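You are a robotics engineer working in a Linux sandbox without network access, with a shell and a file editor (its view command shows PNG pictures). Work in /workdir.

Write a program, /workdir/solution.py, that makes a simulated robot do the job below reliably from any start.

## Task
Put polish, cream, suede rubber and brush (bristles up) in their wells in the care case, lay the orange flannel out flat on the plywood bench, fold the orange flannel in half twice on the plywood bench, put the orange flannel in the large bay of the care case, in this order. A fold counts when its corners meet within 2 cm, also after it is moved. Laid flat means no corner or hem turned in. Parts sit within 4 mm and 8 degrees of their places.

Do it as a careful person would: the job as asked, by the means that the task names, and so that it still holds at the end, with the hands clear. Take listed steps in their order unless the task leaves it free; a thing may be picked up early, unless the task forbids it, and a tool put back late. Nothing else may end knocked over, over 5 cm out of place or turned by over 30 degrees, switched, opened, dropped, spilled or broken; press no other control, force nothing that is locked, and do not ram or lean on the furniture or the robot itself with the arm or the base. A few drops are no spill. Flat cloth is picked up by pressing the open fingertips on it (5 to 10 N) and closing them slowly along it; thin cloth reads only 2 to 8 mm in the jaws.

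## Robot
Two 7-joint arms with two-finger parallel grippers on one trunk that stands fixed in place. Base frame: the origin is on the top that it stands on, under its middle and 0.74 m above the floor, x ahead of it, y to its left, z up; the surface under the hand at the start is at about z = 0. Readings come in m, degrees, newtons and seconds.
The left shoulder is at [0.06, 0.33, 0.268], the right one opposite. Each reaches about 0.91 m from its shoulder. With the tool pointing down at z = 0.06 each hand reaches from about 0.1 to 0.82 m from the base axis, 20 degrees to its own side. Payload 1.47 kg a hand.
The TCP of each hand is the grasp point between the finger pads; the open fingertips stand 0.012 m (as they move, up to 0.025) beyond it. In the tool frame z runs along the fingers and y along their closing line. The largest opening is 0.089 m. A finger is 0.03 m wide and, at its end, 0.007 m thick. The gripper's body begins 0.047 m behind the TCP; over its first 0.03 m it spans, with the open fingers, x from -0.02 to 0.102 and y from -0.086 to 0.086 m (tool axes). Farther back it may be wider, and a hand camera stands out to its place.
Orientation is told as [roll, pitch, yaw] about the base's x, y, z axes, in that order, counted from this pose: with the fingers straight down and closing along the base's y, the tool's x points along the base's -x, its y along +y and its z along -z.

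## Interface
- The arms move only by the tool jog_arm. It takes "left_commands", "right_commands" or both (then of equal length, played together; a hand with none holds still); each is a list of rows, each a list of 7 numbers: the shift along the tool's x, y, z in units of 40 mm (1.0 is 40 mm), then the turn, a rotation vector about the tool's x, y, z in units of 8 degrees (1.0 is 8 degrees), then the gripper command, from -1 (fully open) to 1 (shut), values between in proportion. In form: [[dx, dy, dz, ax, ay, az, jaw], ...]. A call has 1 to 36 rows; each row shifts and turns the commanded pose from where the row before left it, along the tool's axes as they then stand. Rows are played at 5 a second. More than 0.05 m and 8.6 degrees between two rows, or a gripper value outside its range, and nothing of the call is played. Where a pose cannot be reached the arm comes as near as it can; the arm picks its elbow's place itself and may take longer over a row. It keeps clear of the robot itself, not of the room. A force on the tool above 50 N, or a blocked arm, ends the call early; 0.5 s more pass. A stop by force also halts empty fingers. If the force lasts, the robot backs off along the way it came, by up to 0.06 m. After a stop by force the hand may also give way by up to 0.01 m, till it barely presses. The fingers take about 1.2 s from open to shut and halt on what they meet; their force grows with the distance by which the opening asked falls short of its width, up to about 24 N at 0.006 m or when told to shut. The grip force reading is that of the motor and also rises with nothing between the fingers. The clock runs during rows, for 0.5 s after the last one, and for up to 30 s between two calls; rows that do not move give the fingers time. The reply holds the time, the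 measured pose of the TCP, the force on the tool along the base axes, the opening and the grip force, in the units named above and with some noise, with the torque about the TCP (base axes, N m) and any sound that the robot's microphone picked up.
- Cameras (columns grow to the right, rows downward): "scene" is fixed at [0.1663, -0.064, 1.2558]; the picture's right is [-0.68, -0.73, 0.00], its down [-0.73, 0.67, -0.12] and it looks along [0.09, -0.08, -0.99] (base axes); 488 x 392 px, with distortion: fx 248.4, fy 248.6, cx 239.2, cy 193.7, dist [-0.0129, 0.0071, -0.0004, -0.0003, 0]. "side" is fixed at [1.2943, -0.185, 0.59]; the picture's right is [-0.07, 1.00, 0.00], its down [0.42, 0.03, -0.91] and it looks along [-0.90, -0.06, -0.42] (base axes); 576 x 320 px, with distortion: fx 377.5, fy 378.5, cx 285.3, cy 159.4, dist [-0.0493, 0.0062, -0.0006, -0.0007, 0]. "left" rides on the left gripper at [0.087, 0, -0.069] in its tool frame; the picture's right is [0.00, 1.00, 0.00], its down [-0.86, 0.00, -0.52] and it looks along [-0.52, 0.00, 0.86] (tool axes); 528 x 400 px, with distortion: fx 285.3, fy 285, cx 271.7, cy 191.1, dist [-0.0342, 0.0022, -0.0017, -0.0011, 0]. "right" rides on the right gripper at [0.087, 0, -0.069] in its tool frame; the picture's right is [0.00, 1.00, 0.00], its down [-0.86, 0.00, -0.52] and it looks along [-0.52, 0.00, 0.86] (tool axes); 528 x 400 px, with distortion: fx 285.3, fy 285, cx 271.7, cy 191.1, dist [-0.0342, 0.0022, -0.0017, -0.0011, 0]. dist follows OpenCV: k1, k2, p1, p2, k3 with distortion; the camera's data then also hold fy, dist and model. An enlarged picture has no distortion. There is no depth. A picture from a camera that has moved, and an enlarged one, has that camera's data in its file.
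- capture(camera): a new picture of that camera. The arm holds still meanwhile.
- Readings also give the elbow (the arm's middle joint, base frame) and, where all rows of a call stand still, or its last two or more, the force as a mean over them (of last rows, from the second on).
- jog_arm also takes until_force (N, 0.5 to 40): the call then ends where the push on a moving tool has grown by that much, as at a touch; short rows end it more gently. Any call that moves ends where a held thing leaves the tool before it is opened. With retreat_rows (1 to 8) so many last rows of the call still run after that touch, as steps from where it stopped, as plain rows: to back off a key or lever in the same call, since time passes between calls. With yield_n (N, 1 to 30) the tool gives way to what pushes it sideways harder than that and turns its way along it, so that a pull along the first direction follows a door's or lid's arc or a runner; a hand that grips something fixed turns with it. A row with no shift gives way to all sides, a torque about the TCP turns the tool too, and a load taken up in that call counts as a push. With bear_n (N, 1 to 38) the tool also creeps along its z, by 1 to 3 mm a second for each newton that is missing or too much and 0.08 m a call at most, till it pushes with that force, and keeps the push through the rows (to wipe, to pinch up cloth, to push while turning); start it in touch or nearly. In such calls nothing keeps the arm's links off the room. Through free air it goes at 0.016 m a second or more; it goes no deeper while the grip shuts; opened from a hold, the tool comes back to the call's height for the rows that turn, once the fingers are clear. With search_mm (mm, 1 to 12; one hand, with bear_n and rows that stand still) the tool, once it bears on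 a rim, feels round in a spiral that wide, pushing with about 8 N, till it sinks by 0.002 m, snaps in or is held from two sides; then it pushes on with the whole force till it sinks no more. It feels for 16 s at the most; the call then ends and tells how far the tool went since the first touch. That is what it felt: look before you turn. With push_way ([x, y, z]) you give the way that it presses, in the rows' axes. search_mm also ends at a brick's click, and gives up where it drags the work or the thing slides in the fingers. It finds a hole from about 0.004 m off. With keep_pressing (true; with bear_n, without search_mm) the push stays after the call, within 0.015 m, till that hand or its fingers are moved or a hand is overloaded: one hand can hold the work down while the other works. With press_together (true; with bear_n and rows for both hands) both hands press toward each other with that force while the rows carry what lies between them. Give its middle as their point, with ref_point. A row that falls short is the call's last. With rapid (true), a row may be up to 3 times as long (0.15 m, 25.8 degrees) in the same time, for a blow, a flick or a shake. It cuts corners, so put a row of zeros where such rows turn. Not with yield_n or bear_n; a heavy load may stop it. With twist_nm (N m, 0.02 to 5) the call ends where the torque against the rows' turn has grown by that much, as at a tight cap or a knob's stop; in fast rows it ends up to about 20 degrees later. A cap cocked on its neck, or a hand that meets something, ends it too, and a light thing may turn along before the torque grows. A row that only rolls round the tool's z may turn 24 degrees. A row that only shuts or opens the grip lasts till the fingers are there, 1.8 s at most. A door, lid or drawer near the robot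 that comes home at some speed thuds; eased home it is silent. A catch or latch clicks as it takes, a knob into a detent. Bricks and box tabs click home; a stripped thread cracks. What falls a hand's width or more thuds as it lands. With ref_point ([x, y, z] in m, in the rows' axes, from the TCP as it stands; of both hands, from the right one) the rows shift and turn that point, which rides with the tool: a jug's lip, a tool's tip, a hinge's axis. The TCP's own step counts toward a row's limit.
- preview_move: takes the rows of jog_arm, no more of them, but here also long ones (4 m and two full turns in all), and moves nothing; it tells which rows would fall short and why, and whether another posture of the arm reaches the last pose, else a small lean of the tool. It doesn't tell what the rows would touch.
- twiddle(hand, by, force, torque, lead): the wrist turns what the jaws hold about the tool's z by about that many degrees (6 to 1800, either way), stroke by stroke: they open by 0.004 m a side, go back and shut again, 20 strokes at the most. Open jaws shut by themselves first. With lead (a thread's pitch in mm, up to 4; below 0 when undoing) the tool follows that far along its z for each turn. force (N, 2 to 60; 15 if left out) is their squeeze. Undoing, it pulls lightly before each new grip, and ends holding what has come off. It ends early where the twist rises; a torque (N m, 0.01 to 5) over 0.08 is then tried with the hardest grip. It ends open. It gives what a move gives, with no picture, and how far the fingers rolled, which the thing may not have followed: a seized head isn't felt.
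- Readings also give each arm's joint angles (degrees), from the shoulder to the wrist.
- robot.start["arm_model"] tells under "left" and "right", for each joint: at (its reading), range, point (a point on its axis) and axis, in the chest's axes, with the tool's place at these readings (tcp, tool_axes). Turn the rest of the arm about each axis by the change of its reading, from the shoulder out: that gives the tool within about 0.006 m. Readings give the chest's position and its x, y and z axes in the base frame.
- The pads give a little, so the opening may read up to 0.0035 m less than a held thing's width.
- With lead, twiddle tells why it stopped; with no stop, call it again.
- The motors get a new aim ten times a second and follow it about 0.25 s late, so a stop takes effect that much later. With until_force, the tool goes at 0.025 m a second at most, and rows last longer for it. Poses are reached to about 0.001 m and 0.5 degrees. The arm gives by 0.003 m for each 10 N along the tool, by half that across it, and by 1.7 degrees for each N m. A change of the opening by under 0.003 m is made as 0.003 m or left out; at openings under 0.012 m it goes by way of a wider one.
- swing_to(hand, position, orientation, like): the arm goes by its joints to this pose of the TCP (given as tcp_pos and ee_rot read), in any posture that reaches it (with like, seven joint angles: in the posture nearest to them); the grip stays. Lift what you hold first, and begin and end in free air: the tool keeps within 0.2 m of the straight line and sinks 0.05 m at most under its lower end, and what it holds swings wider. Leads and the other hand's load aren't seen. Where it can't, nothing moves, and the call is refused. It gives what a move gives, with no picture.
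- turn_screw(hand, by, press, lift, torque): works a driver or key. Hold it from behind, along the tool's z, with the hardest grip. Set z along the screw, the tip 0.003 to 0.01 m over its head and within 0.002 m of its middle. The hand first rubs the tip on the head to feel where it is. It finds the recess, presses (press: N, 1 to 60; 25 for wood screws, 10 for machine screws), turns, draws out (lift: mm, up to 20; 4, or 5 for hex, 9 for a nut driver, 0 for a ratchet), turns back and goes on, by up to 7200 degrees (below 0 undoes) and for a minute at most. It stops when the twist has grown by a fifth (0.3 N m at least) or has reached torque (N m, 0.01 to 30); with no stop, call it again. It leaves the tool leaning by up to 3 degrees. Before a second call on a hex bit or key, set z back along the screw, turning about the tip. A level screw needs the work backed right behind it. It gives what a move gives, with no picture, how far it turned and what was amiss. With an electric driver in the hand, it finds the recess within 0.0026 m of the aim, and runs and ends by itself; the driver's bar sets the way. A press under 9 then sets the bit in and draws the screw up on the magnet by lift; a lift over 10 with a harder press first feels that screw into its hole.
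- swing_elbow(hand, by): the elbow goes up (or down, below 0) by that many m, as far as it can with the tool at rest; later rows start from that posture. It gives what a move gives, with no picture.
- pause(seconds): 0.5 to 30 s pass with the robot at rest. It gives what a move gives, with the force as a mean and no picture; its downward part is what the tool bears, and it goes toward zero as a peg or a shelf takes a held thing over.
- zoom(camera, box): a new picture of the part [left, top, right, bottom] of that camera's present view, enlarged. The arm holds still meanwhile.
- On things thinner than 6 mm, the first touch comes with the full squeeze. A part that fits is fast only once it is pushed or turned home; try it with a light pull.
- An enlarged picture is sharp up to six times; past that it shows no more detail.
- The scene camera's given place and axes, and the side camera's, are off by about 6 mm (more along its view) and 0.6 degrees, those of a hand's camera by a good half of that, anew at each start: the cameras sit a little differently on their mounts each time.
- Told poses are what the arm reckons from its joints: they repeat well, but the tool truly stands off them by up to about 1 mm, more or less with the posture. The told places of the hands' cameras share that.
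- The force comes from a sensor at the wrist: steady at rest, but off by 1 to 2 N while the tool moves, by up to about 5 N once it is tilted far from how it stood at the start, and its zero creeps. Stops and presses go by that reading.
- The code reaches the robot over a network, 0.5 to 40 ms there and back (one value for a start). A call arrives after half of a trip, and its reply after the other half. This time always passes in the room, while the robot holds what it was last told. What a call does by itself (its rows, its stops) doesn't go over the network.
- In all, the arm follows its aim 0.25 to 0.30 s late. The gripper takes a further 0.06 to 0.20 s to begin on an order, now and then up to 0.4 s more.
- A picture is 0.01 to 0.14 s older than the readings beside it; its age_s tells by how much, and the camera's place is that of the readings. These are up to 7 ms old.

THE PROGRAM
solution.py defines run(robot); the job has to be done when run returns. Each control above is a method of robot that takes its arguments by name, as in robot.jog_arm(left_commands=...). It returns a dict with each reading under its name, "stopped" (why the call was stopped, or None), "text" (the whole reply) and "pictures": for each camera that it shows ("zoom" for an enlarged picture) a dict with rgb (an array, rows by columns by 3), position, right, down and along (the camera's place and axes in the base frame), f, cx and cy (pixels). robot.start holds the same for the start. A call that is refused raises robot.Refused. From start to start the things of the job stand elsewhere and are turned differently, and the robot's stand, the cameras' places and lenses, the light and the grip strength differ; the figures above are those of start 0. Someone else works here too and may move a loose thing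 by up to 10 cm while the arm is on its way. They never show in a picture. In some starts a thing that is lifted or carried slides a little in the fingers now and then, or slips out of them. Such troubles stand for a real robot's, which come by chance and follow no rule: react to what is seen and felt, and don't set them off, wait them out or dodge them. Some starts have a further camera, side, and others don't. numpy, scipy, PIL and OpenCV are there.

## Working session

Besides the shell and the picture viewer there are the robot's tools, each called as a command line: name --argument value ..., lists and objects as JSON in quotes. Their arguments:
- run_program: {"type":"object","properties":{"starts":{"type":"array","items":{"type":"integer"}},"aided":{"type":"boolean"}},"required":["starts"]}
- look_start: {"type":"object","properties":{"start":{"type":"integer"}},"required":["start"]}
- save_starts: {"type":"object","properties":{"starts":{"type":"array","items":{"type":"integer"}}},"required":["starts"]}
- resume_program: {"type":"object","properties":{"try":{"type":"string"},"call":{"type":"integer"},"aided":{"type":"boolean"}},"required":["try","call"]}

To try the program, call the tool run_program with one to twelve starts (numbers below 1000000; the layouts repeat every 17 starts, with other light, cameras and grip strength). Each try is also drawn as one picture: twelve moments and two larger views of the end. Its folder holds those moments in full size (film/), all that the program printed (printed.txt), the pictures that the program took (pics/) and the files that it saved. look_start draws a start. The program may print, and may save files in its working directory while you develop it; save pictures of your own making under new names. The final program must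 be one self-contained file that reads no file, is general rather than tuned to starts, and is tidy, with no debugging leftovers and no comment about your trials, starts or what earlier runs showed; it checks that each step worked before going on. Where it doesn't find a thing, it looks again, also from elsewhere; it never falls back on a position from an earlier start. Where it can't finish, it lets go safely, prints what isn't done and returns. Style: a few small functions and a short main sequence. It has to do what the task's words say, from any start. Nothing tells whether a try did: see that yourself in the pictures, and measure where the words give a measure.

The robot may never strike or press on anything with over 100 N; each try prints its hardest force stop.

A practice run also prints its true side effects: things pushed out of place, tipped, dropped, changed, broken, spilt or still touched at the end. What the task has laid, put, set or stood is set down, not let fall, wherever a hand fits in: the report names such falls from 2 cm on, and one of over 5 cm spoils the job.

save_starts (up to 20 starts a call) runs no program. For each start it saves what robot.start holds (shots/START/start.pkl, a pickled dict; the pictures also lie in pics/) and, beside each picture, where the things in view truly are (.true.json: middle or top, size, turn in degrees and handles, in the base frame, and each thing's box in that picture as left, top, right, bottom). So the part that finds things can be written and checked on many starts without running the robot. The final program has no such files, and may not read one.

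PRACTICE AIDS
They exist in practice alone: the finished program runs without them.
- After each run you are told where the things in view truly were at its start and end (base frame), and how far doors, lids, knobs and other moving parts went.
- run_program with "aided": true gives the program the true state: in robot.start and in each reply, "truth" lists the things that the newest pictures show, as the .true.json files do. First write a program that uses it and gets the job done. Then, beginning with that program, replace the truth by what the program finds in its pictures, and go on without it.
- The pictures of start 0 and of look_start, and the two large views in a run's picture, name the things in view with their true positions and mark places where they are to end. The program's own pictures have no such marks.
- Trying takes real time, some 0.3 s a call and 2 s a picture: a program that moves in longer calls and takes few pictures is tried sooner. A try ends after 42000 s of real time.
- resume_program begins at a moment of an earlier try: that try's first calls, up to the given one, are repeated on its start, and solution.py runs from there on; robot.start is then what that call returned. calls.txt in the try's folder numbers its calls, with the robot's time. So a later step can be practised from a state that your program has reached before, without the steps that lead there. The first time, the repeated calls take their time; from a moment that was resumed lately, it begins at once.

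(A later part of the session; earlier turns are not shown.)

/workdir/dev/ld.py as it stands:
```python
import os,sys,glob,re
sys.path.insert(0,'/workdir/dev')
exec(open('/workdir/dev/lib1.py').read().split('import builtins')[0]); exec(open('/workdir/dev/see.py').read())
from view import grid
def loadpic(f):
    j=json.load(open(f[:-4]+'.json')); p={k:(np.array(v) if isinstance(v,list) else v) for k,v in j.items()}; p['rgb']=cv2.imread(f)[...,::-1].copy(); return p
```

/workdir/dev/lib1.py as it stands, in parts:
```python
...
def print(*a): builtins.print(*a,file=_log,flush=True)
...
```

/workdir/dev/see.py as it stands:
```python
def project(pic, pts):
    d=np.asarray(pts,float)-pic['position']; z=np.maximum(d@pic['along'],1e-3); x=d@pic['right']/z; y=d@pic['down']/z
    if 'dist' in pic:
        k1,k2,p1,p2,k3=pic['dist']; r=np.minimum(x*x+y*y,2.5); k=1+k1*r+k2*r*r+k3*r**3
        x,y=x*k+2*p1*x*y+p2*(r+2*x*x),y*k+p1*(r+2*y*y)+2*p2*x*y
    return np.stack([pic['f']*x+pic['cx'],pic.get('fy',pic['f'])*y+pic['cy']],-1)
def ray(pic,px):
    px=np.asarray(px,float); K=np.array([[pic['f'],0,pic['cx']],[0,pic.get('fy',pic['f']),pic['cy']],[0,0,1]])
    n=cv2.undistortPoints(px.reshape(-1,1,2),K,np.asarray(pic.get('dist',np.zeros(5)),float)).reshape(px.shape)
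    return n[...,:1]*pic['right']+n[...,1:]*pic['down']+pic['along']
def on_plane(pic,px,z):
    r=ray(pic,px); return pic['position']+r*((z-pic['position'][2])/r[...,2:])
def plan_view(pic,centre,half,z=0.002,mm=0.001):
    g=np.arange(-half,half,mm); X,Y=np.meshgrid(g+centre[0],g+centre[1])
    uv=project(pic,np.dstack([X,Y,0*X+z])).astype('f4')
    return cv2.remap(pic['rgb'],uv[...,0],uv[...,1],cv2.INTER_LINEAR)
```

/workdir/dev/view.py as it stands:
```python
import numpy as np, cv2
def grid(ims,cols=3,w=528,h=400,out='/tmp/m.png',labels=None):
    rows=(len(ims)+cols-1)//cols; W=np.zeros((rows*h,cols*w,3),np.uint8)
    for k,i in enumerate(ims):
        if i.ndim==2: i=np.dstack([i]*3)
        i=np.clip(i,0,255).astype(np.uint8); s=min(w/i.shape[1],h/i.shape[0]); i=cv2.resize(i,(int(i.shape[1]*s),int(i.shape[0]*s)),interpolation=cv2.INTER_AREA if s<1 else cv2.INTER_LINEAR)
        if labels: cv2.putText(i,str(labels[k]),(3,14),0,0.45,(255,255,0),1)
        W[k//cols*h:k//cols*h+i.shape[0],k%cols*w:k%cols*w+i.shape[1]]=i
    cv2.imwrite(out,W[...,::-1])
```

View /tmp/m.png

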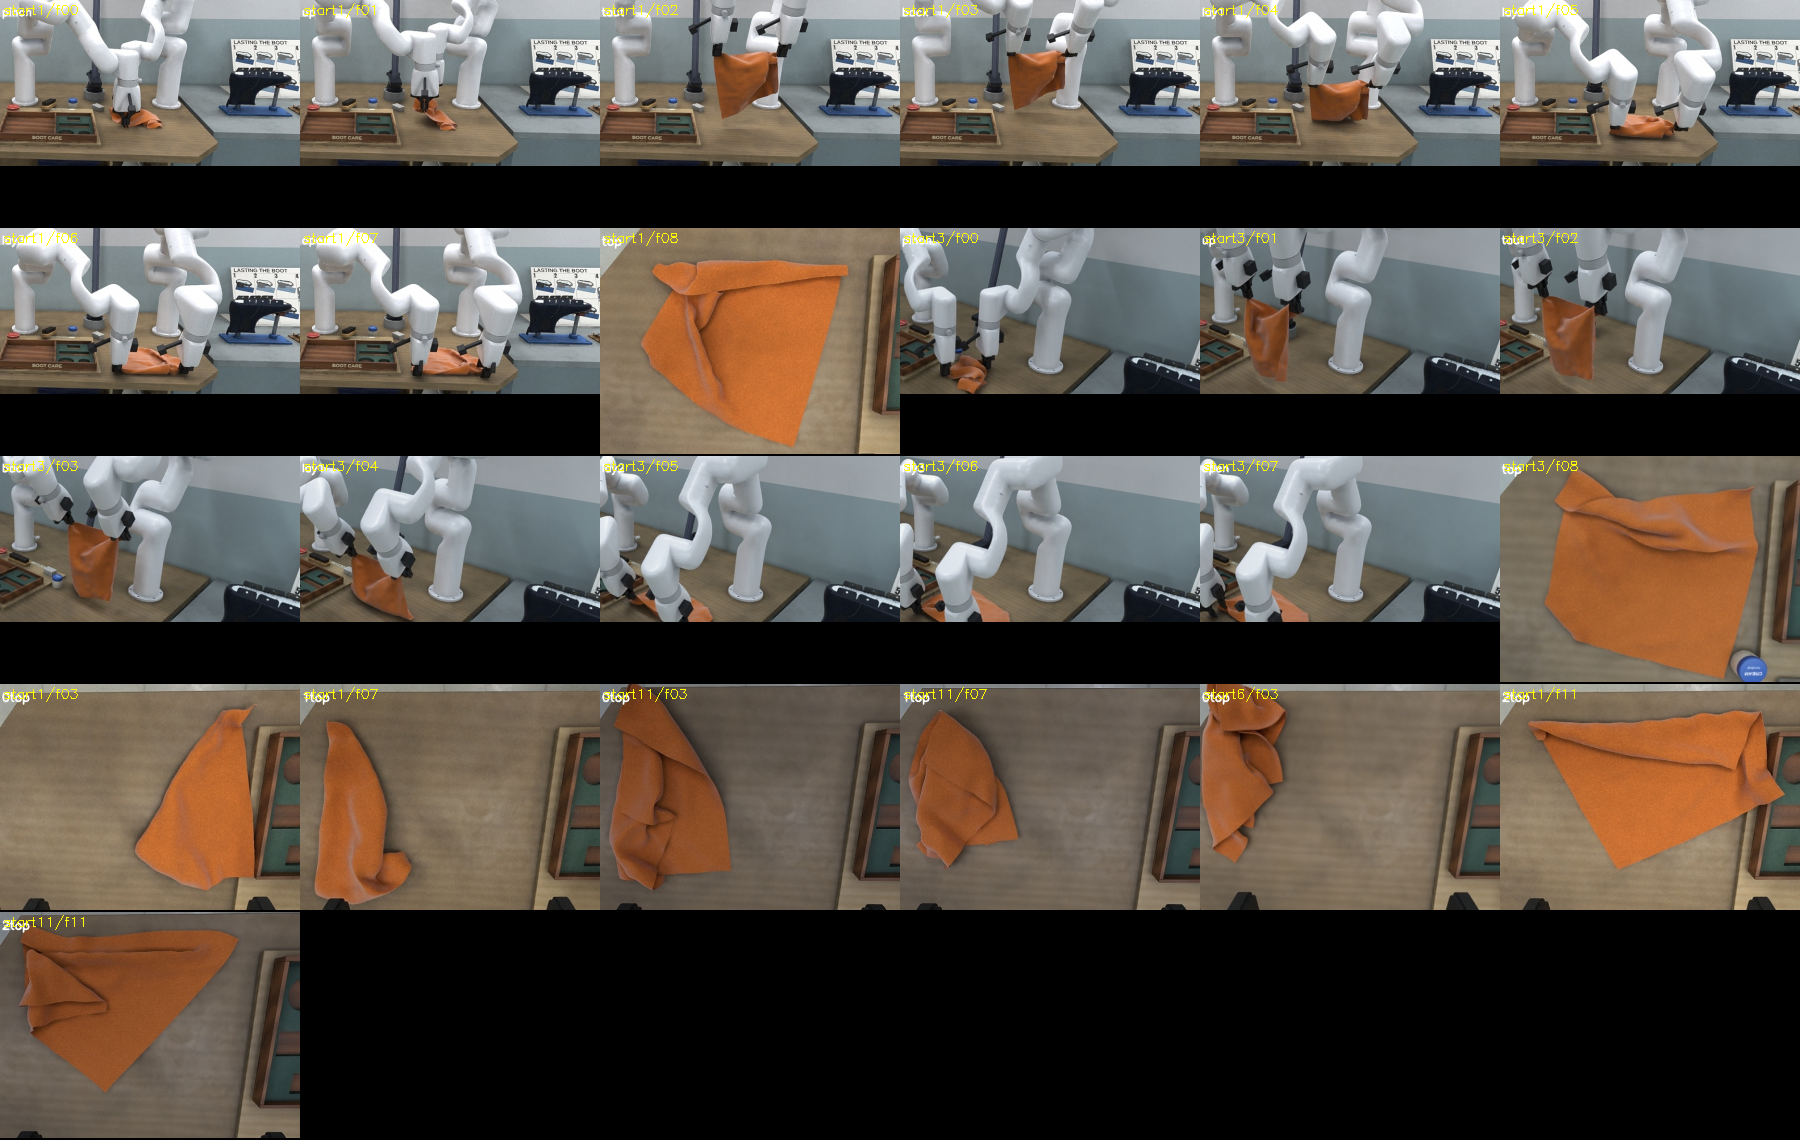

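```bash
cd /workdir; cat dev/e3.py; cat > /tmp/a.py <<'E'
exec(open('/workdir/dev/ld.py').read())
ims=[]
for s in (0,2):
    S,T=pickle.load(open(f'runs/004_start{s}/survey.pkl','rb'))
    for tag,h,pic,p,tr in S:
        print(tag,h,p,pic['rgb'].shape,pic['f'])
        ims.append(pic['rgb'])
grid(ims,4,450,340)
E
python3 /tmp/a.py
```

```text
def run(robot):
    b=Bot(robot); T={t['name']:t for t in robot.start['truth']}
    case=np.array(T['wooden care case']['centre']); fl=np.array(T['orange flannel']['centre'])
    data=[]
    def shot(h,tag,box=None):
        p=b.shot(h,box); data.append((tag,h,p,b.measured(h),b.truth))
    b.move({'left':cam_pose(fl,90,0.36),'right':cam_pose([case[0]-0.12,case[1]+0.05],-90,0.42)},rest=2)
    for h in SIDE: b.show(h); print(b.measured(h)-b.cmd[h])
    shot('left','cloth',[132,20,412,240]); shot('right','wide')
    well=case+[0,0.1,0]
    b.move({'left':cam_pose([case[0]-0.17,0.12],120,0.42),'right':cam_pose(well,-100,0.28)},rest=2)
    for h in SIDE: b.show(h); print(b.measured(h)-b.cmd[h])
    shot('left','wide'); shot('right','well')
    b.move({'right':cam_pose(well,-180,0.24,5)},rest=2); b.show('right'); shot('right','well')
    b.move({'right':cam_pose(well,-20,0.24,0)},rest=2); b.show('right'); shot('right','well')
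    pickle.dump((data,T),open('survey.pkl','wb'))
cloth left [  0.3464   0.2864   0.2657  90.1175 -19.8998  -0.1368   0.0887] (399, 528, 3) 508.4
wide right [  0.3218  -0.1683   0.3253 -89.9822  20.2      0.1021   0.0887] (400, 528, 3) 285.3
wide left [  0.3117   0.2329   0.2904 104.3327 -18.601   -4.3552   0.0887] (400, 528, 3) 285.3
well right [  0.3737  -0.1436   0.2597 -94.4305  19.671   -1.1389   0.0887] (400, 528, 3) 285.3
well right [   0.4264   -0.0595    0.1637 -179.9955    0.1001   -5.1       0.0887] (400, 528, 3) 285.3
well right [  0.4423  -0.0602   0.1706 -20.4003  -0.1983  -0.2463   0.0887] (400, 528, 3) 285.3
cloth left [  0.2824   0.2132   0.2652  90.1824 -20.0002   0.0322   0.0887] (399, 528, 3) 508.4
wide right [  0.2714  -0.1681   0.3253 -89.9     19.9      0.0347   0.0887] (400, 528, 3) 285.3
wide left [  0.2561   0.1944   0.2911 103.0831 -18.7234  -4.2525   0.0887] (400, 528, 3) 285.3
well right [  0.3204  -0.1456   0.2646 -93.8482  19.5752  -1.0279   0.0887] (400, 528, 3) 285.3
well right [   0.3755   -0.06      0.163  -180.204    -0.1162   -4.5996    0.0887] (400, 528, 3) 285.3
well right [  0.3918  -0.06     0.1699 -20.2      0.0938  -0.0345   0.0887] (400, 528, 3) 285.3
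```

View /tmp/m.png

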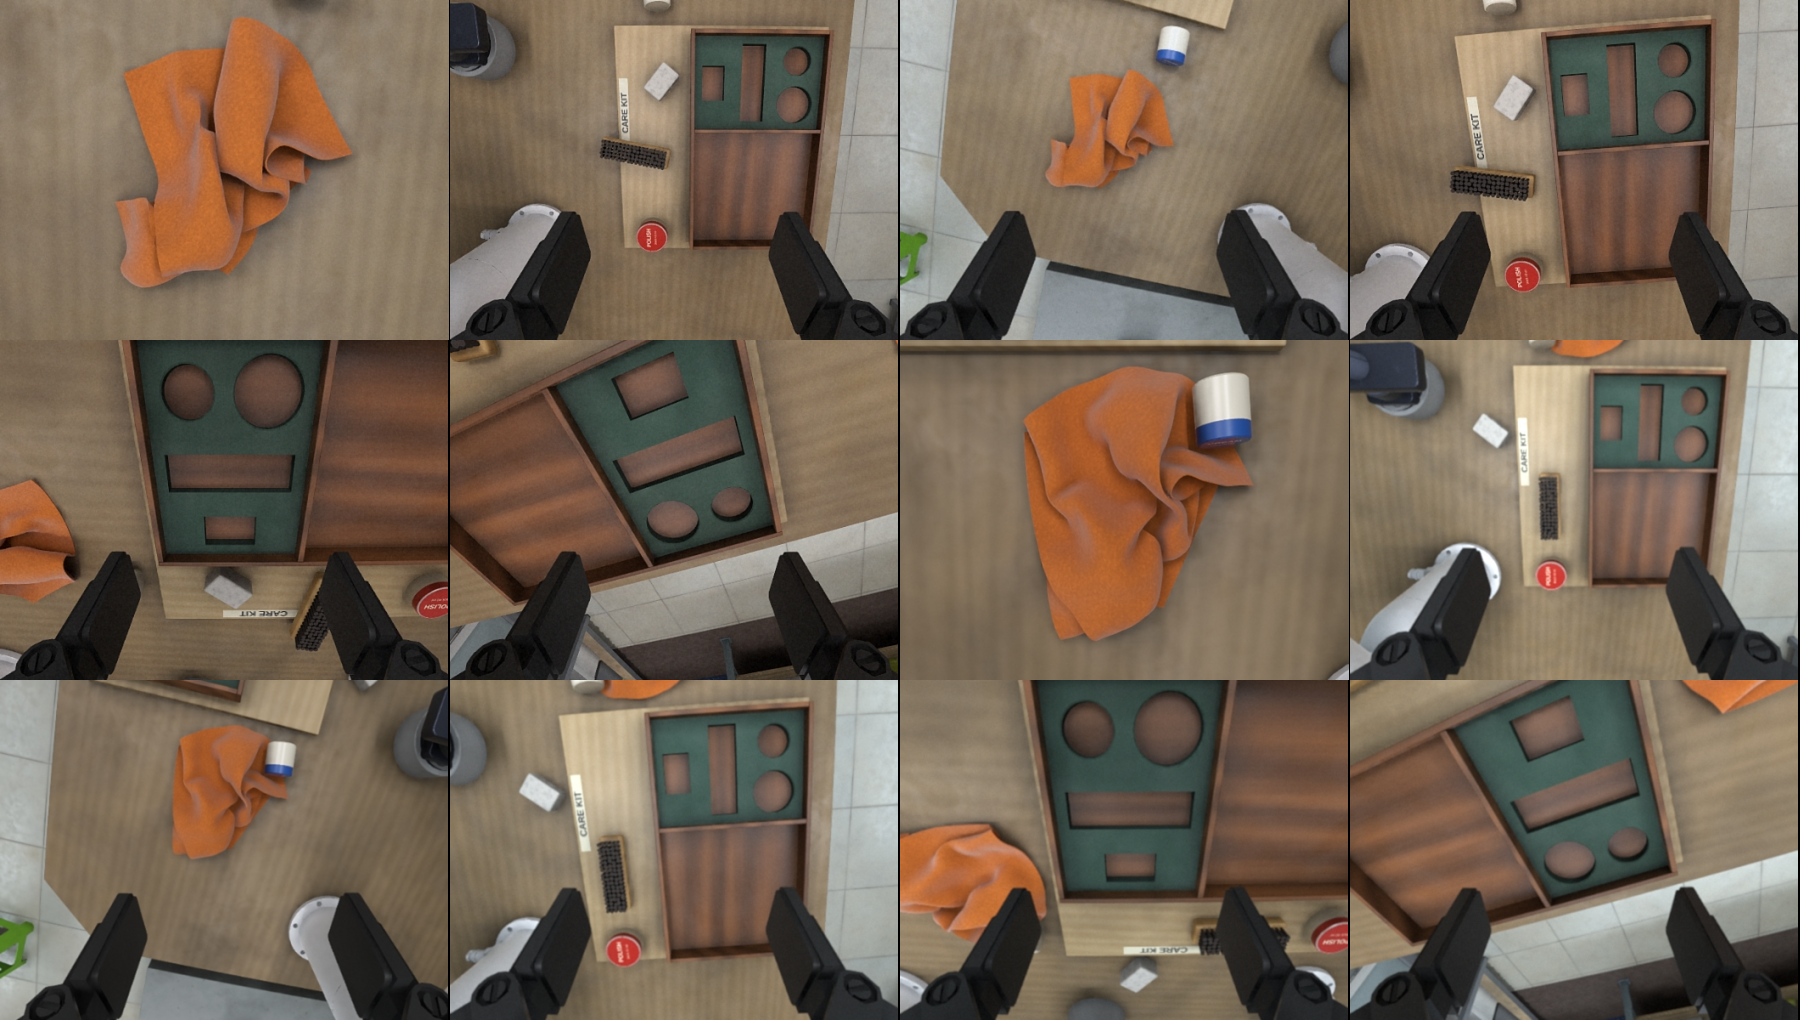

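```bash
cd /workdir; cat > /tmp/a.py <<'E'
exec(open('/workdir/dev/ld.py').read())
from scipy.optimize import least_squares
from scipy import ndimage as ndi
def chroma(rgb,blur=1.0):
    L=np.log(cv2.GaussianBlur(rgb.astype('f4'),(0,0),blur)+4); return L[...,0]-L[...,1],L[...,1]-L[...,2],L[...,1]
def wells(pic,c):
    im=plan_view(pic,c,0.14,0.022,0.0005); rg,gb,v=chroma(im,1.5)
    f=cv2.GaussianBlur(im.astype('f4'),(0,0),1.5); d=f[...,0]-f[...,1]
    green=rg<-0.05; lab,n=ndi.label(green); g=lab==np.argmax(np.bincount(lab.ravel())[1:])+1
    holes=ndi.binary_fill_holes(g)&~g; lab,n=ndi.label(holes); out=[]
    for k in range(1,n+1):
        m=lab==k
        if m.sum()<2000: continue
        yy,xx=np.nonzero(m); P=np.c_[xx,yy]*0.0005+c[:2]-0.14
        (_, _),(a,b),ang=cv2.minAreaRect(P.astype('f4')*1000)
        out.append((m.sum()*0.25,P.mean(0),a,b))
    return sorted(out,key=lambda o:o[0]),im,holes
def fixed(pic,x):
    A=np.c_[pic['right'],pic['down'],pic['along']]; B=A@Rot.from_rotvec(x[3:6]).as_matrix()
    return dict(pic,position=pic['position']+A@x[:3],right=B[:,0],down=B[:,1],along=B[:,2])
ims=[]
for s in range(6):
    S,T=pickle.load(open(f'runs/004_start{s}/survey.pkl','rb')); case=np.array(T['wooden care case']['centre']); obs=[]
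    for tag,h,pic,p,tr in S:
        if h!='right': continue
        W,im,holes=wells(pic,case+[0,0.1,0])
        if s<2: ims.append(im)
        if s==0: print([(round(w[0]),round(w[2],1),round(w[3],1)) for w in W])
        if len(W)==4:
            P=np.array([w[1] for w in W]); P=P[np.lexsort((P[:,1],np.round((P[:,0]-case[0])/0.05)))]
            obs.append((pic,project(pic,np.c_[P,[0.022]*4])))
    def res(x): return np.r_[np.concatenate([(on_plane(fixed(pic,x),uv,0.022)[:,:2]-x[6:].reshape(4,2)).ravel() for pic,uv in obs])/0.0003,x[:3]/0.003,x[3:6]/0.005]
    r=least_squares(res,np.r_[np.zeros(6),on_plane(obs[0][0],obs[0][1],0.022)[:,:2].ravel()],x_scale=0.001)
    print(s,len(obs),r.x[:6]*[1e3,1e3,1e3,57,57,57],'rms',np.sqrt((r.fun[:-6]**2).mean())*0.3,((r.x[6:].reshape(4,2)-case[:2])*1000).round(1).tolist())
grid(ims,4,400,400)
E
python3 /tmp/a.py
```

```text
[(1354, 41.5, 40.5), (1827, 52.5, 35.0), (2443, 54.3, 56.6), (4238, 36.5, 117.5)]
[(1363, 40.7, 42.1), (1850, 53.0, 35.0), (2456, 55.9, 55.2), (4289, 117.0, 37.0)]
[(1420, 42.0, 42.0), (1580, 53.0, 30.5), (2495, 56.0, 56.0), (4069, 35.3, 117.2)]
[(1285, 41.9, 38.4), (1815, 52.5, 35.0), (2298, 52.5, 55.0), (4080, 116.5, 35.5)]
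0 4 [ 0.5437 -1.4177 -0.2603  0.0139  0.0984  0.1098] rms 0.12992846934931296 [[-71.1, 101.1], [-8.5, 101.0], [59.6, 68.9], [60.0, 135.1]]
1 4 [ 2.5074 -0.0185  1.7706 -0.0682  0.1623  0.0903] rms 0.13489152315202205 [[-71.4, 100.0], [-8.5, 100.2], [60.0, 68.2], [60.1, 134.5]]
2 4 [ 1.2399 -0.567  -2.7274 -0.0831  0.1549  0.2475] rms 0.13042639159302008 [[-70.6, 99.1], [-8.0, 99.0], [60.2, 66.8], [60.5, 132.8]]
3 4 [ 0.1377 -0.3877  4.6873 -0.1626  0.0616  0.1808] rms 0.17237488051687344 [[-69.9, 101.0], [-7.1, 101.0], [61.2, 68.7], [61.6, 134.9]]
4 4 [-0.3627 -1.8866 -5.9701  0.0099  0.3229  0.0484] rms 0.17157584585827193 [[-70.7, 100.2], [-8.4, 100.1], [59.4, 68.0], [59.9, 133.8]]
5 4 [ 1.7597 -0.2789 -3.2709 -0.2102 -0.0517 -0.3968] rms 0.41418103723860716 [[-70.2, 99.9], [-7.6, 100.1], [60.6, 68.3], [60.7, 134.2]]
```

View /tmp/m.png

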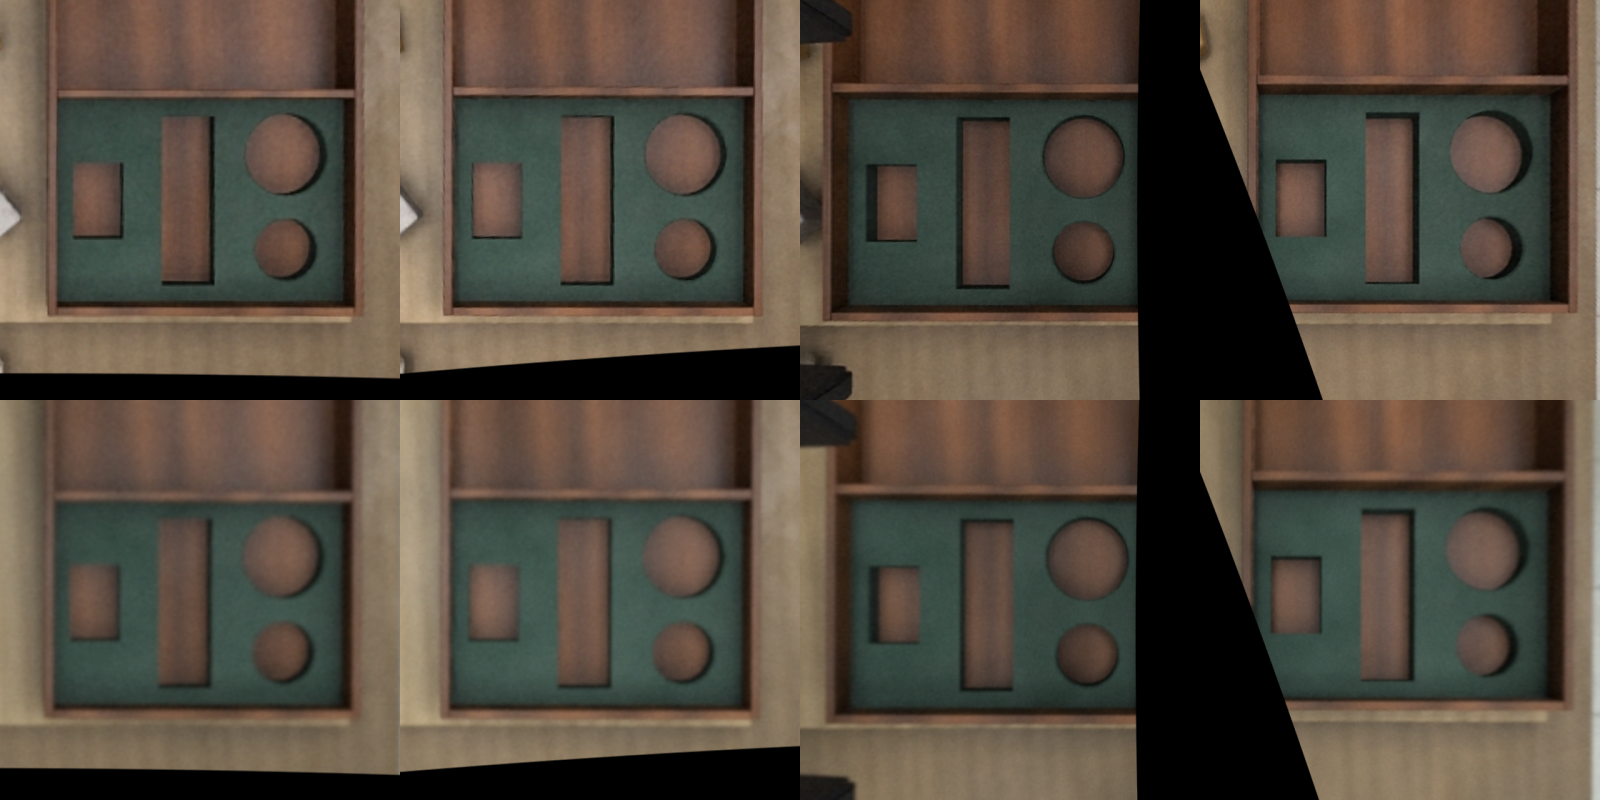

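```bash
mkdir -p /workdir/src; cd /workdir/src; cat > p1.py <<'E'
"""Packs the boot-care case: the four parts into their wells, then the flannel is laid flat,
folded twice and put in the large bay.

A pose is [x, y, z, yaw, lean about x, lean about y, jaw opening] in metres and degrees.
Its yaw is not wrapped, so it also tells how far the wrist is wound.
"""
import itertools

import cv2
import numpy as np
from scipy import ndimage
from scipy.optimize import least_squares
from scipy.spatial.transform import Rotation

SIDE = {"left": 1, "right": -1}
OPEN = 0.0887
UP = np.array([0.0, 0.0, 1.0])
FINGERS_DOWN = np.diag([-1.0, 1.0, -1.0])


class Unfinished(Exception):
    """A step could not be done."""


# ---------------------------------------------------------------- geometry

def norm(v):
    return np.linalg.norm(v, axis=-1)


def unit(v):
    return np.asarray(v, float) / np.maximum(norm(v), 1e-12)[..., None]


def heading(degrees):
    a = np.radians(degrees)
    return np.stack([np.cos(a), np.sin(a), 0 * a], -1)


def bearing(v):
    return np.degrees(np.arctan2(v[1], v[0]))


def wrap(angle, period=360):
    return (angle + period / 2) % period - period / 2


def turn(vector):
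    """Rotation matrix of a rotation vector in degrees."""
    return cv2.Rodrigues(np.radians(np.array(vector, float)))[0]


def pose(xyz, yaw, jaw=OPEN, lean=0, toward=0):
    """The fingers point `lean` degrees off the vertical, toward that bearing."""
    return np.array([*xyz, yaw, *(lean * heading(toward - 90))[:2], jaw], float)


def axes(p):
    return turn([p[4], p[5], 0]) @ turn(p[3] * UP) @ FINGERS_DOWN


def pose_of(xyz, tool, jaw, near_yaw):
    hinge = np.cross(-UP, tool[:, 2])
    lean = unit(hinge) * np.degrees(np.arctan2(norm(hinge), -tool[2, 2]))
    yaw = bearing(turn(-lean) @ -tool[:, 0])
    return np.array([*xyz, near_yaw + wrap(yaw - near_yaw), *lean[:2], jaw])


def shifted(p, by):
    return np.r_[p[:3] + by, p[3:]]


def with_jaw(p, jaw):
    return np.r_[p[:6], jaw]


def tip_length(jaw):
    """How far the fingertips stand beyond the TCP."""
    return np.interp(jaw, [0, .018, .036, .053, .071, OPEN], [.0248, .0256, .0249, .0226, .0189, .0124])


# ---------------------------------------------------------------- room for the arms

UPPER_ARM, FOREARM = 0.2977, 0.3512
REARMOST_ELBOW = -0.09
HAND_BALLS = np.array([
    [0, 0, .005, .022], [0, .035, -.04, .035], [0, -.035, -.04, .035], [0, .015, -.09, .045],
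    [0, -.015, -.09, .045], [.091, 0, -.083, .024], [.055, 0, -.11, .015], [-.04, 0, -.103, .028],
    [0, 0, -.15, .045], [0, 0, -.2, .045], [0, 0, -.255, .058]])
POST_BALLS = np.array([[x, y, z, radius]
                       for x, y, radius, top in ((.06, .33, .06, .3), (.06, -.33, .06, .3), (0, 0, .045, .7))
                       for z in np.arange(.02, top, .04)])


def arm_balls(hand, p):
    """Balls (x, y, z, radius) that cover hand and arm, and the margin to the arm's own limits."""
    tool, shoulder = axes(p), np.array([0.06, 0.33 * SIDE[hand], 0.268])
    along = tool[:, 2]
    heel = p[:3] - 0.247 * along
    forearm = unit((heel - shoulder) * [1, 1, 0]) - 0.5 * UP
    for _ in range(3):
        out = unit(forearm - forearm @ along * along)
        wrist = heel - 0.076 * out
        span, u = norm(wrist - shoulder), unit(wrist - shoulder)
        v = unit(UP - u[2] * u)
        foot = np.clip((UPPER_ARM**2 + span**2 - FOREARM**2) / (2 * span), -UPPER_ARM, UPPER_ARM)
        elbow = shoulder + foot * u + np.sqrt(UPPER_ARM**2 - foot**2) * v
        line = unit(wrist - elbow)
        forearm = unit(line + 0.226 * (line @ v * u - line @ u * v))
    guess = p[3] - bearing(heel - shoulder) - 180 * SIDE[hand]
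    roll = guess + wrap(bearing(out @ tool) - guess)
    bend = np.degrees(np.arccos(forearm @ along))
    arm = np.r_[np.linspace(wrist, elbow, 5), np.linspace(elbow, shoulder, 4)[1:]]
    balls = np.r_[np.c_[p[:3] + HAND_BALLS[:, :3] @ tool.T, HAND_BALLS[:, 3]], np.c_[arm, [0.06] * 8]]
    return balls, min(span - 0.14, 0.642 - span, (165 - abs(roll)) * 0.001, (bend - 8) * 0.002,
                      elbow[0] - REARMOST_ELBOW)


def gap(a, b):
    return (norm(a[:, None, :3] - b[None, :, :3]) - a[:, None, 3] - b[None, :, 3]).min()


def room(poses):
    """Smallest margin (m) of these hands' poses to joint limits, posts, bench and each other."""
    margins, bodies = [], []
    for hand, p in poses.items():
        balls, margin = arm_balls(hand, p)
        bodies.append(balls)
        margins += [margin, gap(balls[:-6], POST_BALLS), (balls[3:, 2] - balls[3:, 3]).min()]
    return min(margins + [gap(a, b) for a, b in itertools.combinations(bodies, 2)])


def way_room(way, parts=3):
    """The same along the straight lines between each hand's poses."""
    paths = {hand: np.concatenate([np.linspace(a, b, parts + 1)[1:] for a, b in zip(poses, poses[1:])])
             for hand, poses in way.items()}
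    return min(room(dict(zip(paths, poses))) for poses in zip(*paths.values()))


def wrist_yaws(hand, yaw, period=180):
    """The yaws a whole number of periods from this one that the wrist may have."""
    first = (SIDE[hand] * yaw + 60) % period - 60
    return SIDE[hand] * np.arange(first, 400, period)


# ---------------------------------------------------------------- the arms

PARK = {hand: pose([0.38, 0.48 * side, 0.24], 180 * side) for hand, side in SIDE.items()}
READY = {hand: pose([0.38, 0.16 * side, 0.22], 160 * side) for hand, side in SIDE.items()}
TRAVEL_HEIGHT = 0.12


def row(a, b):
    """The jog_arm row from pose a to pose b."""
    tool = axes(a)
    spin = Rotation.from_matrix(tool.T @ axes(b)).as_rotvec(degrees=True)
    return np.r_[tool.T @ (b[:3] - a[:3]) / 0.04, spin / 8, np.clip(1 - 2 * b[6] / OPEN, -1, 1)].tolist()


class Arms:
    """Moves the hands through absolute poses and takes their cameras' pictures."""

    def __init__(self, robot):
        self.robot, self.last, self.at = robot, robot.start, {}
        self.mount = {hand: np.zeros(6) for hand in SIDE}
        self.cast = {hand: np.zeros(3) for hand in SIDE}
        for hand, side in SIDE.items():
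            outward = bearing(np.array(self.last[hand + "_tcp_pos"]) - [0.06, 0.33 * side, 0])
            yaw = outward + side * (180 + self.last[hand + "_joint angles"][6])
            self.at[hand] = self.measured(hand, pose([0, 0, 0], yaw, self.width(hand)))

    def measured(self, hand, aim):
        tool = Rotation.from_euler("xyz", self.last[hand + "_ee_rot"], degrees=True).as_matrix()
        return pose_of(self.last[hand + "_tcp_pos"], tool @ FINGERS_DOWN, aim[6], aim[3])

    def width(self, hand):
        return self.last[hand + "_grip_width"]

    def force(self, hand):
        return np.array(self.last[hand + "_ft_force"])

    def move(self, way, step=0.04, rest=0, **options):
        """Goes straight through the poses given for each hand. False if the robot stopped early."""
        path = [np.array([self.at[hand] for hand in way])]
        for goal in np.stack([np.atleast_2d(poses) for poses in way.values()], 1):
            change = goal - path[-1]
            count = np.ceil(max(norm(change[:, :3]).max() / step, norm(change[:, 3:6]).max() / 7.5, 1))
            path += list(np.linspace(path[-1], goal, int(count) + 1)[1:])
        path = np.array(path + [path[-1]] * rest)
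        for first in range(0, len(path) - 1, 36):
            piece = path[first:first + 37]
            rows = {hand + "_commands": [row(a, b) for a, b in zip(piece[:, i], piece[1:, i])]
                    for i, hand in enumerate(way)}
            self.last = self.robot.jog_arm(**rows, **options)
            stopped = self.last["stopped"]
            if stopped:
                break
        if not (stopped or options) and any(norm((self.measured(hand, aim) - aim)[:3]) > 0.003
                                            for hand, aim in zip(way, piece[-1])):
            self.last = self.robot.pause(seconds=1.0)
        for i, hand in enumerate(way):
            nearest = piece[np.argmin(norm(piece[:, i, :3] - self.last[hand + "_tcp_pos"])), i]
            self.at[hand] = self.measured(hand, np.r_[(nearest if stopped else piece[-1, i])[:6], piece[-1, i, 6]])
        return not stopped

    def travel(self, goals):
        """Takes hands to these poses through free air; a hand with no goal parks."""
        goals = {**{hand: with_jaw(PARK[hand], self.at[hand][6]) for hand in SIDE}, **goals}

        def lifted(p):
            return shifted(p, UP * max(0, TRAVEL_HEIGHT - p[2]))

        def route(via):
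            return {hand: [self.at[hand], lifted(self.at[hand]), with_jaw(via[hand], goal[6]), lifted(goal), goal]
                    for hand, goal in goals.items()}

        vias = [[(lifted(self.at[hand]) + lifted(goals[hand])) / 2, lifted(self.at[hand]), lifted(goals[hand]),
                 READY[hand], PARK[hand]] for hand in SIDE]
        best = None
        for via in itertools.product(*vias):
            way = route(dict(zip(SIDE, via)))
            margin = way_room({hand: poses[1:4] for hand, poses in way.items()}, 6)
            if best is None or margin > best[0]:
                best = margin, way
            if margin > min(0.01, room(goals) - 0.002):
                break
        done = self.move({hand: poses[1:] for hand, poses in best[1].items()})
        if done and max(norm((self.at[hand] - goal)[:3]) for hand, goal in goals.items()) > 0.002:
            done = self.move(goals)
        return done and max(norm((self.at[hand] - goal)[:3]) for hand, goal in goals.items()) < 0.004

    def picture(self, hand, at=None, half=0.1):
        """A picture from a hand's camera, enlarged to `half` metres round the point `at` if given."""
        if at is None:
            picture = self.robot.capture(camera=hand)["pictures"][hand]
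        else:
            tool, whole = axes(self.at[hand]), self.robot.start["pictures"].get(hand)
            whole = whole or self.picture(hand)
            seen = (at - self.at[hand][:3] - tool @ EYE) @ tool @ EYE_AXES
            middle = whole["f"] * seen[:2] / seen[2] + [whole["cx"], whole["cy"]]
            size = np.array(whole["rgb"].shape[1::-1])
            reach = size / 2 * min(1, whole["f"] * half / seen[2] / (size[1] / 2))
            middle = np.clip(middle, reach, size - reach)
            box = np.r_[middle - reach, middle + reach].round().astype(int).tolist()
            picture = self.robot.zoom(camera=hand, box=box)["pictures"]["zoom"]
        return dict(remounted(picture, self.mount[hand]), cast=self.cast[hand])


E
cat > p2.py <<'E'
# ---------------------------------------------------------------- cameras

EYE = np.array([0.087, 0, -0.069])
EYE_AXES = np.array([[0, -0.857, -0.515], [1, 0, 0], [0, -0.515, 0.857]])


def remounted(picture, error):
    """The picture with its camera shifted (m) and turned (degrees) along its own axes."""
    frame = np.c_[picture["right"], picture["down"], picture["along"]]
    right, down, along = (frame @ turn(error[3:])).T
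    return dict(picture, position=picture["position"] + frame @ error[:3], right=right, down=down, along=along)


def lens(picture):
    matrix = [[picture["f"], 0, picture["cx"]], [0, picture.get("fy", picture["f"]), picture["cy"]], [0, 0, 1]]
    return np.array(matrix, float), np.array(picture.get("dist", np.zeros(5)), float)


def project(picture, points):
    matrix, (k1, k2, p1, p2, k3) = lens(picture)
    offset = points - picture["position"]
    depth = np.maximum(offset @ picture["along"], 1e-3)
    x, y = offset @ picture["right"] / depth, offset @ picture["down"] / depth
    r = np.minimum(x * x + y * y, 2.5)
    k = 1 + r * (k1 + r * (k2 + r * k3))
    bent = [x * k + 2 * p1 * x * y + p2 * (r + 2 * x * x), y * k + p1 * (r + 2 * y * y) + 2 * p2 * x * y]
    return np.stack(bent, -1) * np.diag(matrix)[:2] + matrix[:2, 2]


def on_plane(picture, pixels, z):
    """Where the rays through these pixels meet the level plane at height z."""
    pixels = np.asarray(pixels, float)
    flat = cv2.undistortPoints(pixels.reshape(-1, 1, 2), *lens(picture)).reshape(pixels.shape)
    rays = flat[..., :1] * picture["right"] + flat[..., 1:] * picture["down"] + picture["along"]
    return picture["position"] + rays * (z - picture["position"][2]) / np.minimum(rays[..., 2:], -1e-3)


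def colours(picture, blur=1.2):
    """Per pixel: log(red/green), log(green/blue) and log(green), less the camera's colour cast."""
    logs = np.log(cv2.GaussianBlur(picture["rgb"].astype("f4"), (0, 0), blur) + 4)
    red, green, blue = np.moveaxis(logs, -1, 0)
    return np.stack([red - green, green - blue, green]) - picture["cast"][:, None, None].astype("f4")


def from_above(picture, middle, half, pitch):
    """The picture as a map of the level square round `middle`, and each map pixel's place."""
    steps = np.arange(-half, half, pitch)
    places = middle + np.dstack([*np.meshgrid(steps, steps), np.zeros((len(steps),) * 2)])
    pixels = project(picture, places).astype("f4")
    return dict(picture, rgb=cv2.remap(picture["rgb"], pixels, None, cv2.INTER_LINEAR)), places


def blobs(mask, least=30):
    """The mask's connected pieces, largest first."""
    labels, count = ndimage.label(mask)
    sizes = np.bincount(labels.ravel(), minlength=count + 1)[1:]
    return [labels == i + 1 for i in np.argsort(-sizes)[:8] if sizes[i] >= least]


def view_pose(at, yaw, height, slant):
    """The camera looks at a point from this height, `slant` degrees off the vertical."""
    p = pose([0, 0, 0], yaw, OPEN, 20 - slant, yaw + 180)
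    sight = heading(yaw) * np.tan(np.radians(slant)) - UP
    return shifted(p, at - sight * height - axes(p) @ EYE)


def view_from(arms, at, height, slants=(0,), hands=SIDE):
    """Takes the handiest camera to look at a point with each slant in turn; yields that hand."""
    def merit(option):
        hand, poses = option
        other, = set(SIDE) - {hand}
        margin = min(room({hand: p, other: PARK[other]}) for p in poses)
        change = poses[0] - arms.at[hand]
        return min(margin, 0.03) - 0.01 * norm(change[:3]) - 0.00003 * abs(change[3])

    options = [(hand, [view_pose(at, yaw, height, slant) for slant in slants])
               for hand in hands for yaw in wrist_yaws(hand, 0, 20)]
    hand, poses = max(options, key=merit)
    for p in poses:
        arms.travel({hand: p})
        yield hand


E
cat > /workdir/dev/dbg.py <<'E'
import builtins, pickle
np.set_printoptions(precision=4, suppress=True, linewidth=200)
_log=open('log.txt','w')
def log(*a): builtins.print(*a,file=_log,flush=True)
TRUTH={}
class Spy:
    def __init__(s,r):
        s.r=r; s.start=r.start; s.Refused=r.Refused; s.clock=0; TRUTH.update({t['name']:t for t in r.start.get('truth',[])})
    def __getattr__(s,n):
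        def f(**kw):
            o=getattr(s.r,n)(**kw); TRUTH.update({t['name']:t for t in o.get('truth',[])}); s.clock=o.get('clock',s.clock)
            if o.get('stopped') and 'until_force' not in kw: log('  STOP t',s.clock,o['stopped'][:200])
            return o
        return f
_move=Arms.move
def _m(s,way,*a,**kw):
    ok=_move(s,way,*a,**kw)
    for h,w in way.items():
        e=s.at[h]-np.atleast_2d(w)[-1]
        if ok and 'bear_n' not in kw and (norm(e[:3])>0.004 or norm(e[3:6])>2.5): log('  SHORT t',s.last['clock'],h,np.atleast_2d(w)[-1],e,s.last[h+'_joint angles'],s.last[h+'_ft_force'],s.last['text'][:200].split('clock')[0])
    return ok
Arms.move=_m
E
cat > /workdir/dev/x1.py <<'E'
def run(robot):
    arms=Arms(Spy(robot)); T=dict(TRUTH); data=[]
    case=np.array(T['wooden care case']['centre']); well=case+[0,0.1,-0.005]
    arms.travel({})
    for hand in ('left','right'):
        for h in view_from(arms,np.array([0.3,0.1*SIDE[hand]-0.05,0]),0.42,hands=[hand]): data.append(('wide',h,arms.picture(h)))
        for yaw,height,slant in ((60,0.2,20),(150,0.28,0),(240,0.2,15)):
            p=view_pose(well,yaw*SIDE[hand]-40*SIDE[hand],height,slant); ok=arms.travel({hand:p}); log(hand,ok,room({hand:p}),arms.last['clock'])
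            data.append(('well',hand,arms.picture(hand,well,0.13)))
    for n in ('red polish tin','blue cream jar','grey suede rubber','shoe brush'):
        at=np.array(TRUTH[n]['centre'])
        for h in view_from(arms,at,0.2,(-10,25)):
            data.append((n,h,arms.picture(h,at,0.085),TRUTH[n])); log(n,h,arms.at[h],room(arms.at),arms.last['clock'])
    pickle.dump((data,T),open('survey.pkl','wb'))
E
cd /workdir; cat src/p1.py src/p2.py dev/dbg.py dev/x1.py > solution.py
cat > /tmp/a.py <<'E'
import os; os.chdir('/tmp')
exec(open('/workdir/solution.py').read())
import json,glob,time
for s in range(17):
    T={t['name']:t for f in glob.glob(f'/workdir/shots/{s}/pics/*.true.json') for t in json.load(open(f))['things']}
    print(s,T['wooden care case']['centre'][:2],*[(n.split()[-1],T[n]['centre'],round(T[n]['yaw']),T[n]['tilt']) for n in ('blue cream jar','grey suede rubber','shoe brush') if n in T])
for c in ([.392,-.16],[.442,-.21]):
  well=np.array([c[0],c[1]+.1,.022])
  for hand in SIDE:
    for yaw,height,slant in ((60,0.2,20),(150,0.28,0),(240,0.2,15)):
        p=view_pose(well,yaw*SIDE[hand]-40*SIDE[hand],height,slant); print(hand,p,room({hand:p}))
t=time.time(); print(room(PARK),room(READY),time.time()-t)
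E
python3 /tmp/a.py
```

```text
0 [0.442, -0.16] ('jar', [0.285, 0.074, 0.02], -176, 90) ('rubber', [0.292, -0.058, 0.024], -130, 0) ('brush', [0.247, -0.17, 0.028], 169, 0)
1 [0.392, -0.21] ('jar', [0.134, -0.107, 0.021], 119, 0) ('rubber', [0.153, 0.005, 0.012], 36, 0) ('brush', [0.153, -0.213, 0.026], 161, 10)
2 [0.392, -0.16] ('jar', [0.214, 0.078, 0.021], -174, 89) ('rubber', [0.129, -0.071, 0.012], 142, 0) ('brush', [0.222, -0.195, 0.028], 90, 0)
3 [0.392, -0.16] ('jar', [0.247, 0.051, 0.021], 90, 0) ('rubber', [0.209, -0.022, 0.024], -93, 0) ('brush', [0.222, -0.195, 0.028], 90, 0)
4 [0.392, -0.16] ('jar', [0.148, 0.053, 0.021], -117, 0) ('rubber', [0.155, -0.044, 0.021], 163, 19) ('brush', [0.222, -0.195, 0.028], 90, 0)
5 [0.392, -0.16] ('jar', [0.188, -0.003, 0.033], -89, 0) ('rubber', [0.152, -0.08, 0.02], -146, 17) ('brush', [0.222, -0.195, 0.028], 90, 0)
6 [0.392, -0.16] ('jar', [0.138, 0.018, 0.021], 156, 0) ('rubber', [0.138, -0.055, 0.016], -90, 90) ('brush', [0.222, -0.195, 0.028], 90, 0)
7 [0.442, -0.21] ('jar', [0.171, -0.126, 0.02], -86, 90) ('rubber', [0.237, 0.026, 0.012], 2, 0) ('brush', [0.272, -0.245, 0.028], 90, 0)
8 [0.392, -0.16] ('jar', [0.194, -0.041, 0.033], 144, 0) ('rubber', [0.158, -0.124, 0.021], -170, 22) ('brush', [0.222, -0.195, 0.028], 90, 0)
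9 [0.392, -0.16] ('jar', [0.204, 0.063, 0.021], -48, 0) ('rubber', [0.292, 0.062, 0.012], -39, 0) ('brush', [0.222, -0.195, 0.028], 90, 0)
10 [0.392, -0.16] ('jar', [0.209, 0.079, 0.02], -178, 90) ('rubber', [0.153, -0.123, 0.02], -165, 18) ('brush', [0.222, -0.195, 0.028], 90, 0)
11 [0.392, -0.16] ('jar', [0.13, -0.108, 0.021], -84, 0) ('rubber', [0.125, -0.019, 0.012], 5, 0) ('brush', [0.222, -0.195, 0.028], 90, 0)
12 [0.392, -0.16] ('jar', [0.147, -0.031, 0.026], 64, 22) ('rubber', [0.141, 0.04, 0.012], 168, 0) ('brush', [0.199, -0.164, 0.028], 166, 0)
13 [0.392, -0.16] ('jar', [0.169, 0.05, 0.021], 166, 0) ('rubber', [0.183, -0.081, 0.024], -15, 0) ('brush', [0.152, -0.149, 0.026], 6, 10)
14 [0.392, -0.16] ('jar', [0.195, -0.019, 0.033], 33, 0) ('rubber', [0.24, 0.075, 0.012], 168, 0) ('brush', [0.218, -0.147, 0.028], -133, 0)
15 [0.392, -0.16] ('jar', [0.176, 0.072, 0.021], 153, 0) ('rubber', [0.158, -0.056, 0.021], -136, 20) ('brush', [0.222, -0.195, 0.028], 90, 0)
16 [0.442, -0.16] ('jar', [0.192, -0.046, 0.021], 63, 0) ('rubber', [0.33, 0.073, 0.012], 91, 0) ('brush', [0.214, -0.169, 0.028], 13, 12)
left [ 0.4053 -0.0551  0.153  20.     -0.      0.      0.0887] 0.05311799448036898
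left [  0.3721  -0.0054   0.2074 110.     -18.7939  -6.8404   0.0887] 0.05448351876084833
left [  0.3666  -0.0693   0.1457 200.       1.7101  -4.6985   0.0887] 0.08356543225821572
right [  0.4053  -0.0649   0.153  -20.       0.       0.       0.0887] 0.0425151898650722
right [   0.3721   -0.1146    0.2074 -110.       18.7939   -6.8404    0.0887] 0.06800474459580312
right [   0.3666   -0.0507    0.1457 -200.       -1.7101   -4.6985    0.0887] 0.07462307458696714
left [ 0.4553 -0.1051  0.153  20.     -0.      0.      0.0887] 0.05274316698088856
left [  0.4221  -0.0554   0.2074 110.     -18.7939  -6.8404   0.0887] 0.056449559702220896
left [  0.4166  -0.1193   0.1457 200.       1.7101  -4.6985   0.0887] 0.08851580020410199
right [  0.4553  -0.1149   0.153  -20.       0.       0.       0.0887] 0.033554163280180266
right [   0.4221   -0.1646    0.2074 -110.       18.7939   -6.8404    0.0887] 0.07389308669149362
right [   0.4166   -0.1007    0.1457 -200.       -1.7101   -4.6985    0.0887] 0.07292511241131035
0.08978730410411034 0.10407907839950148 0.0008599758148193359
```

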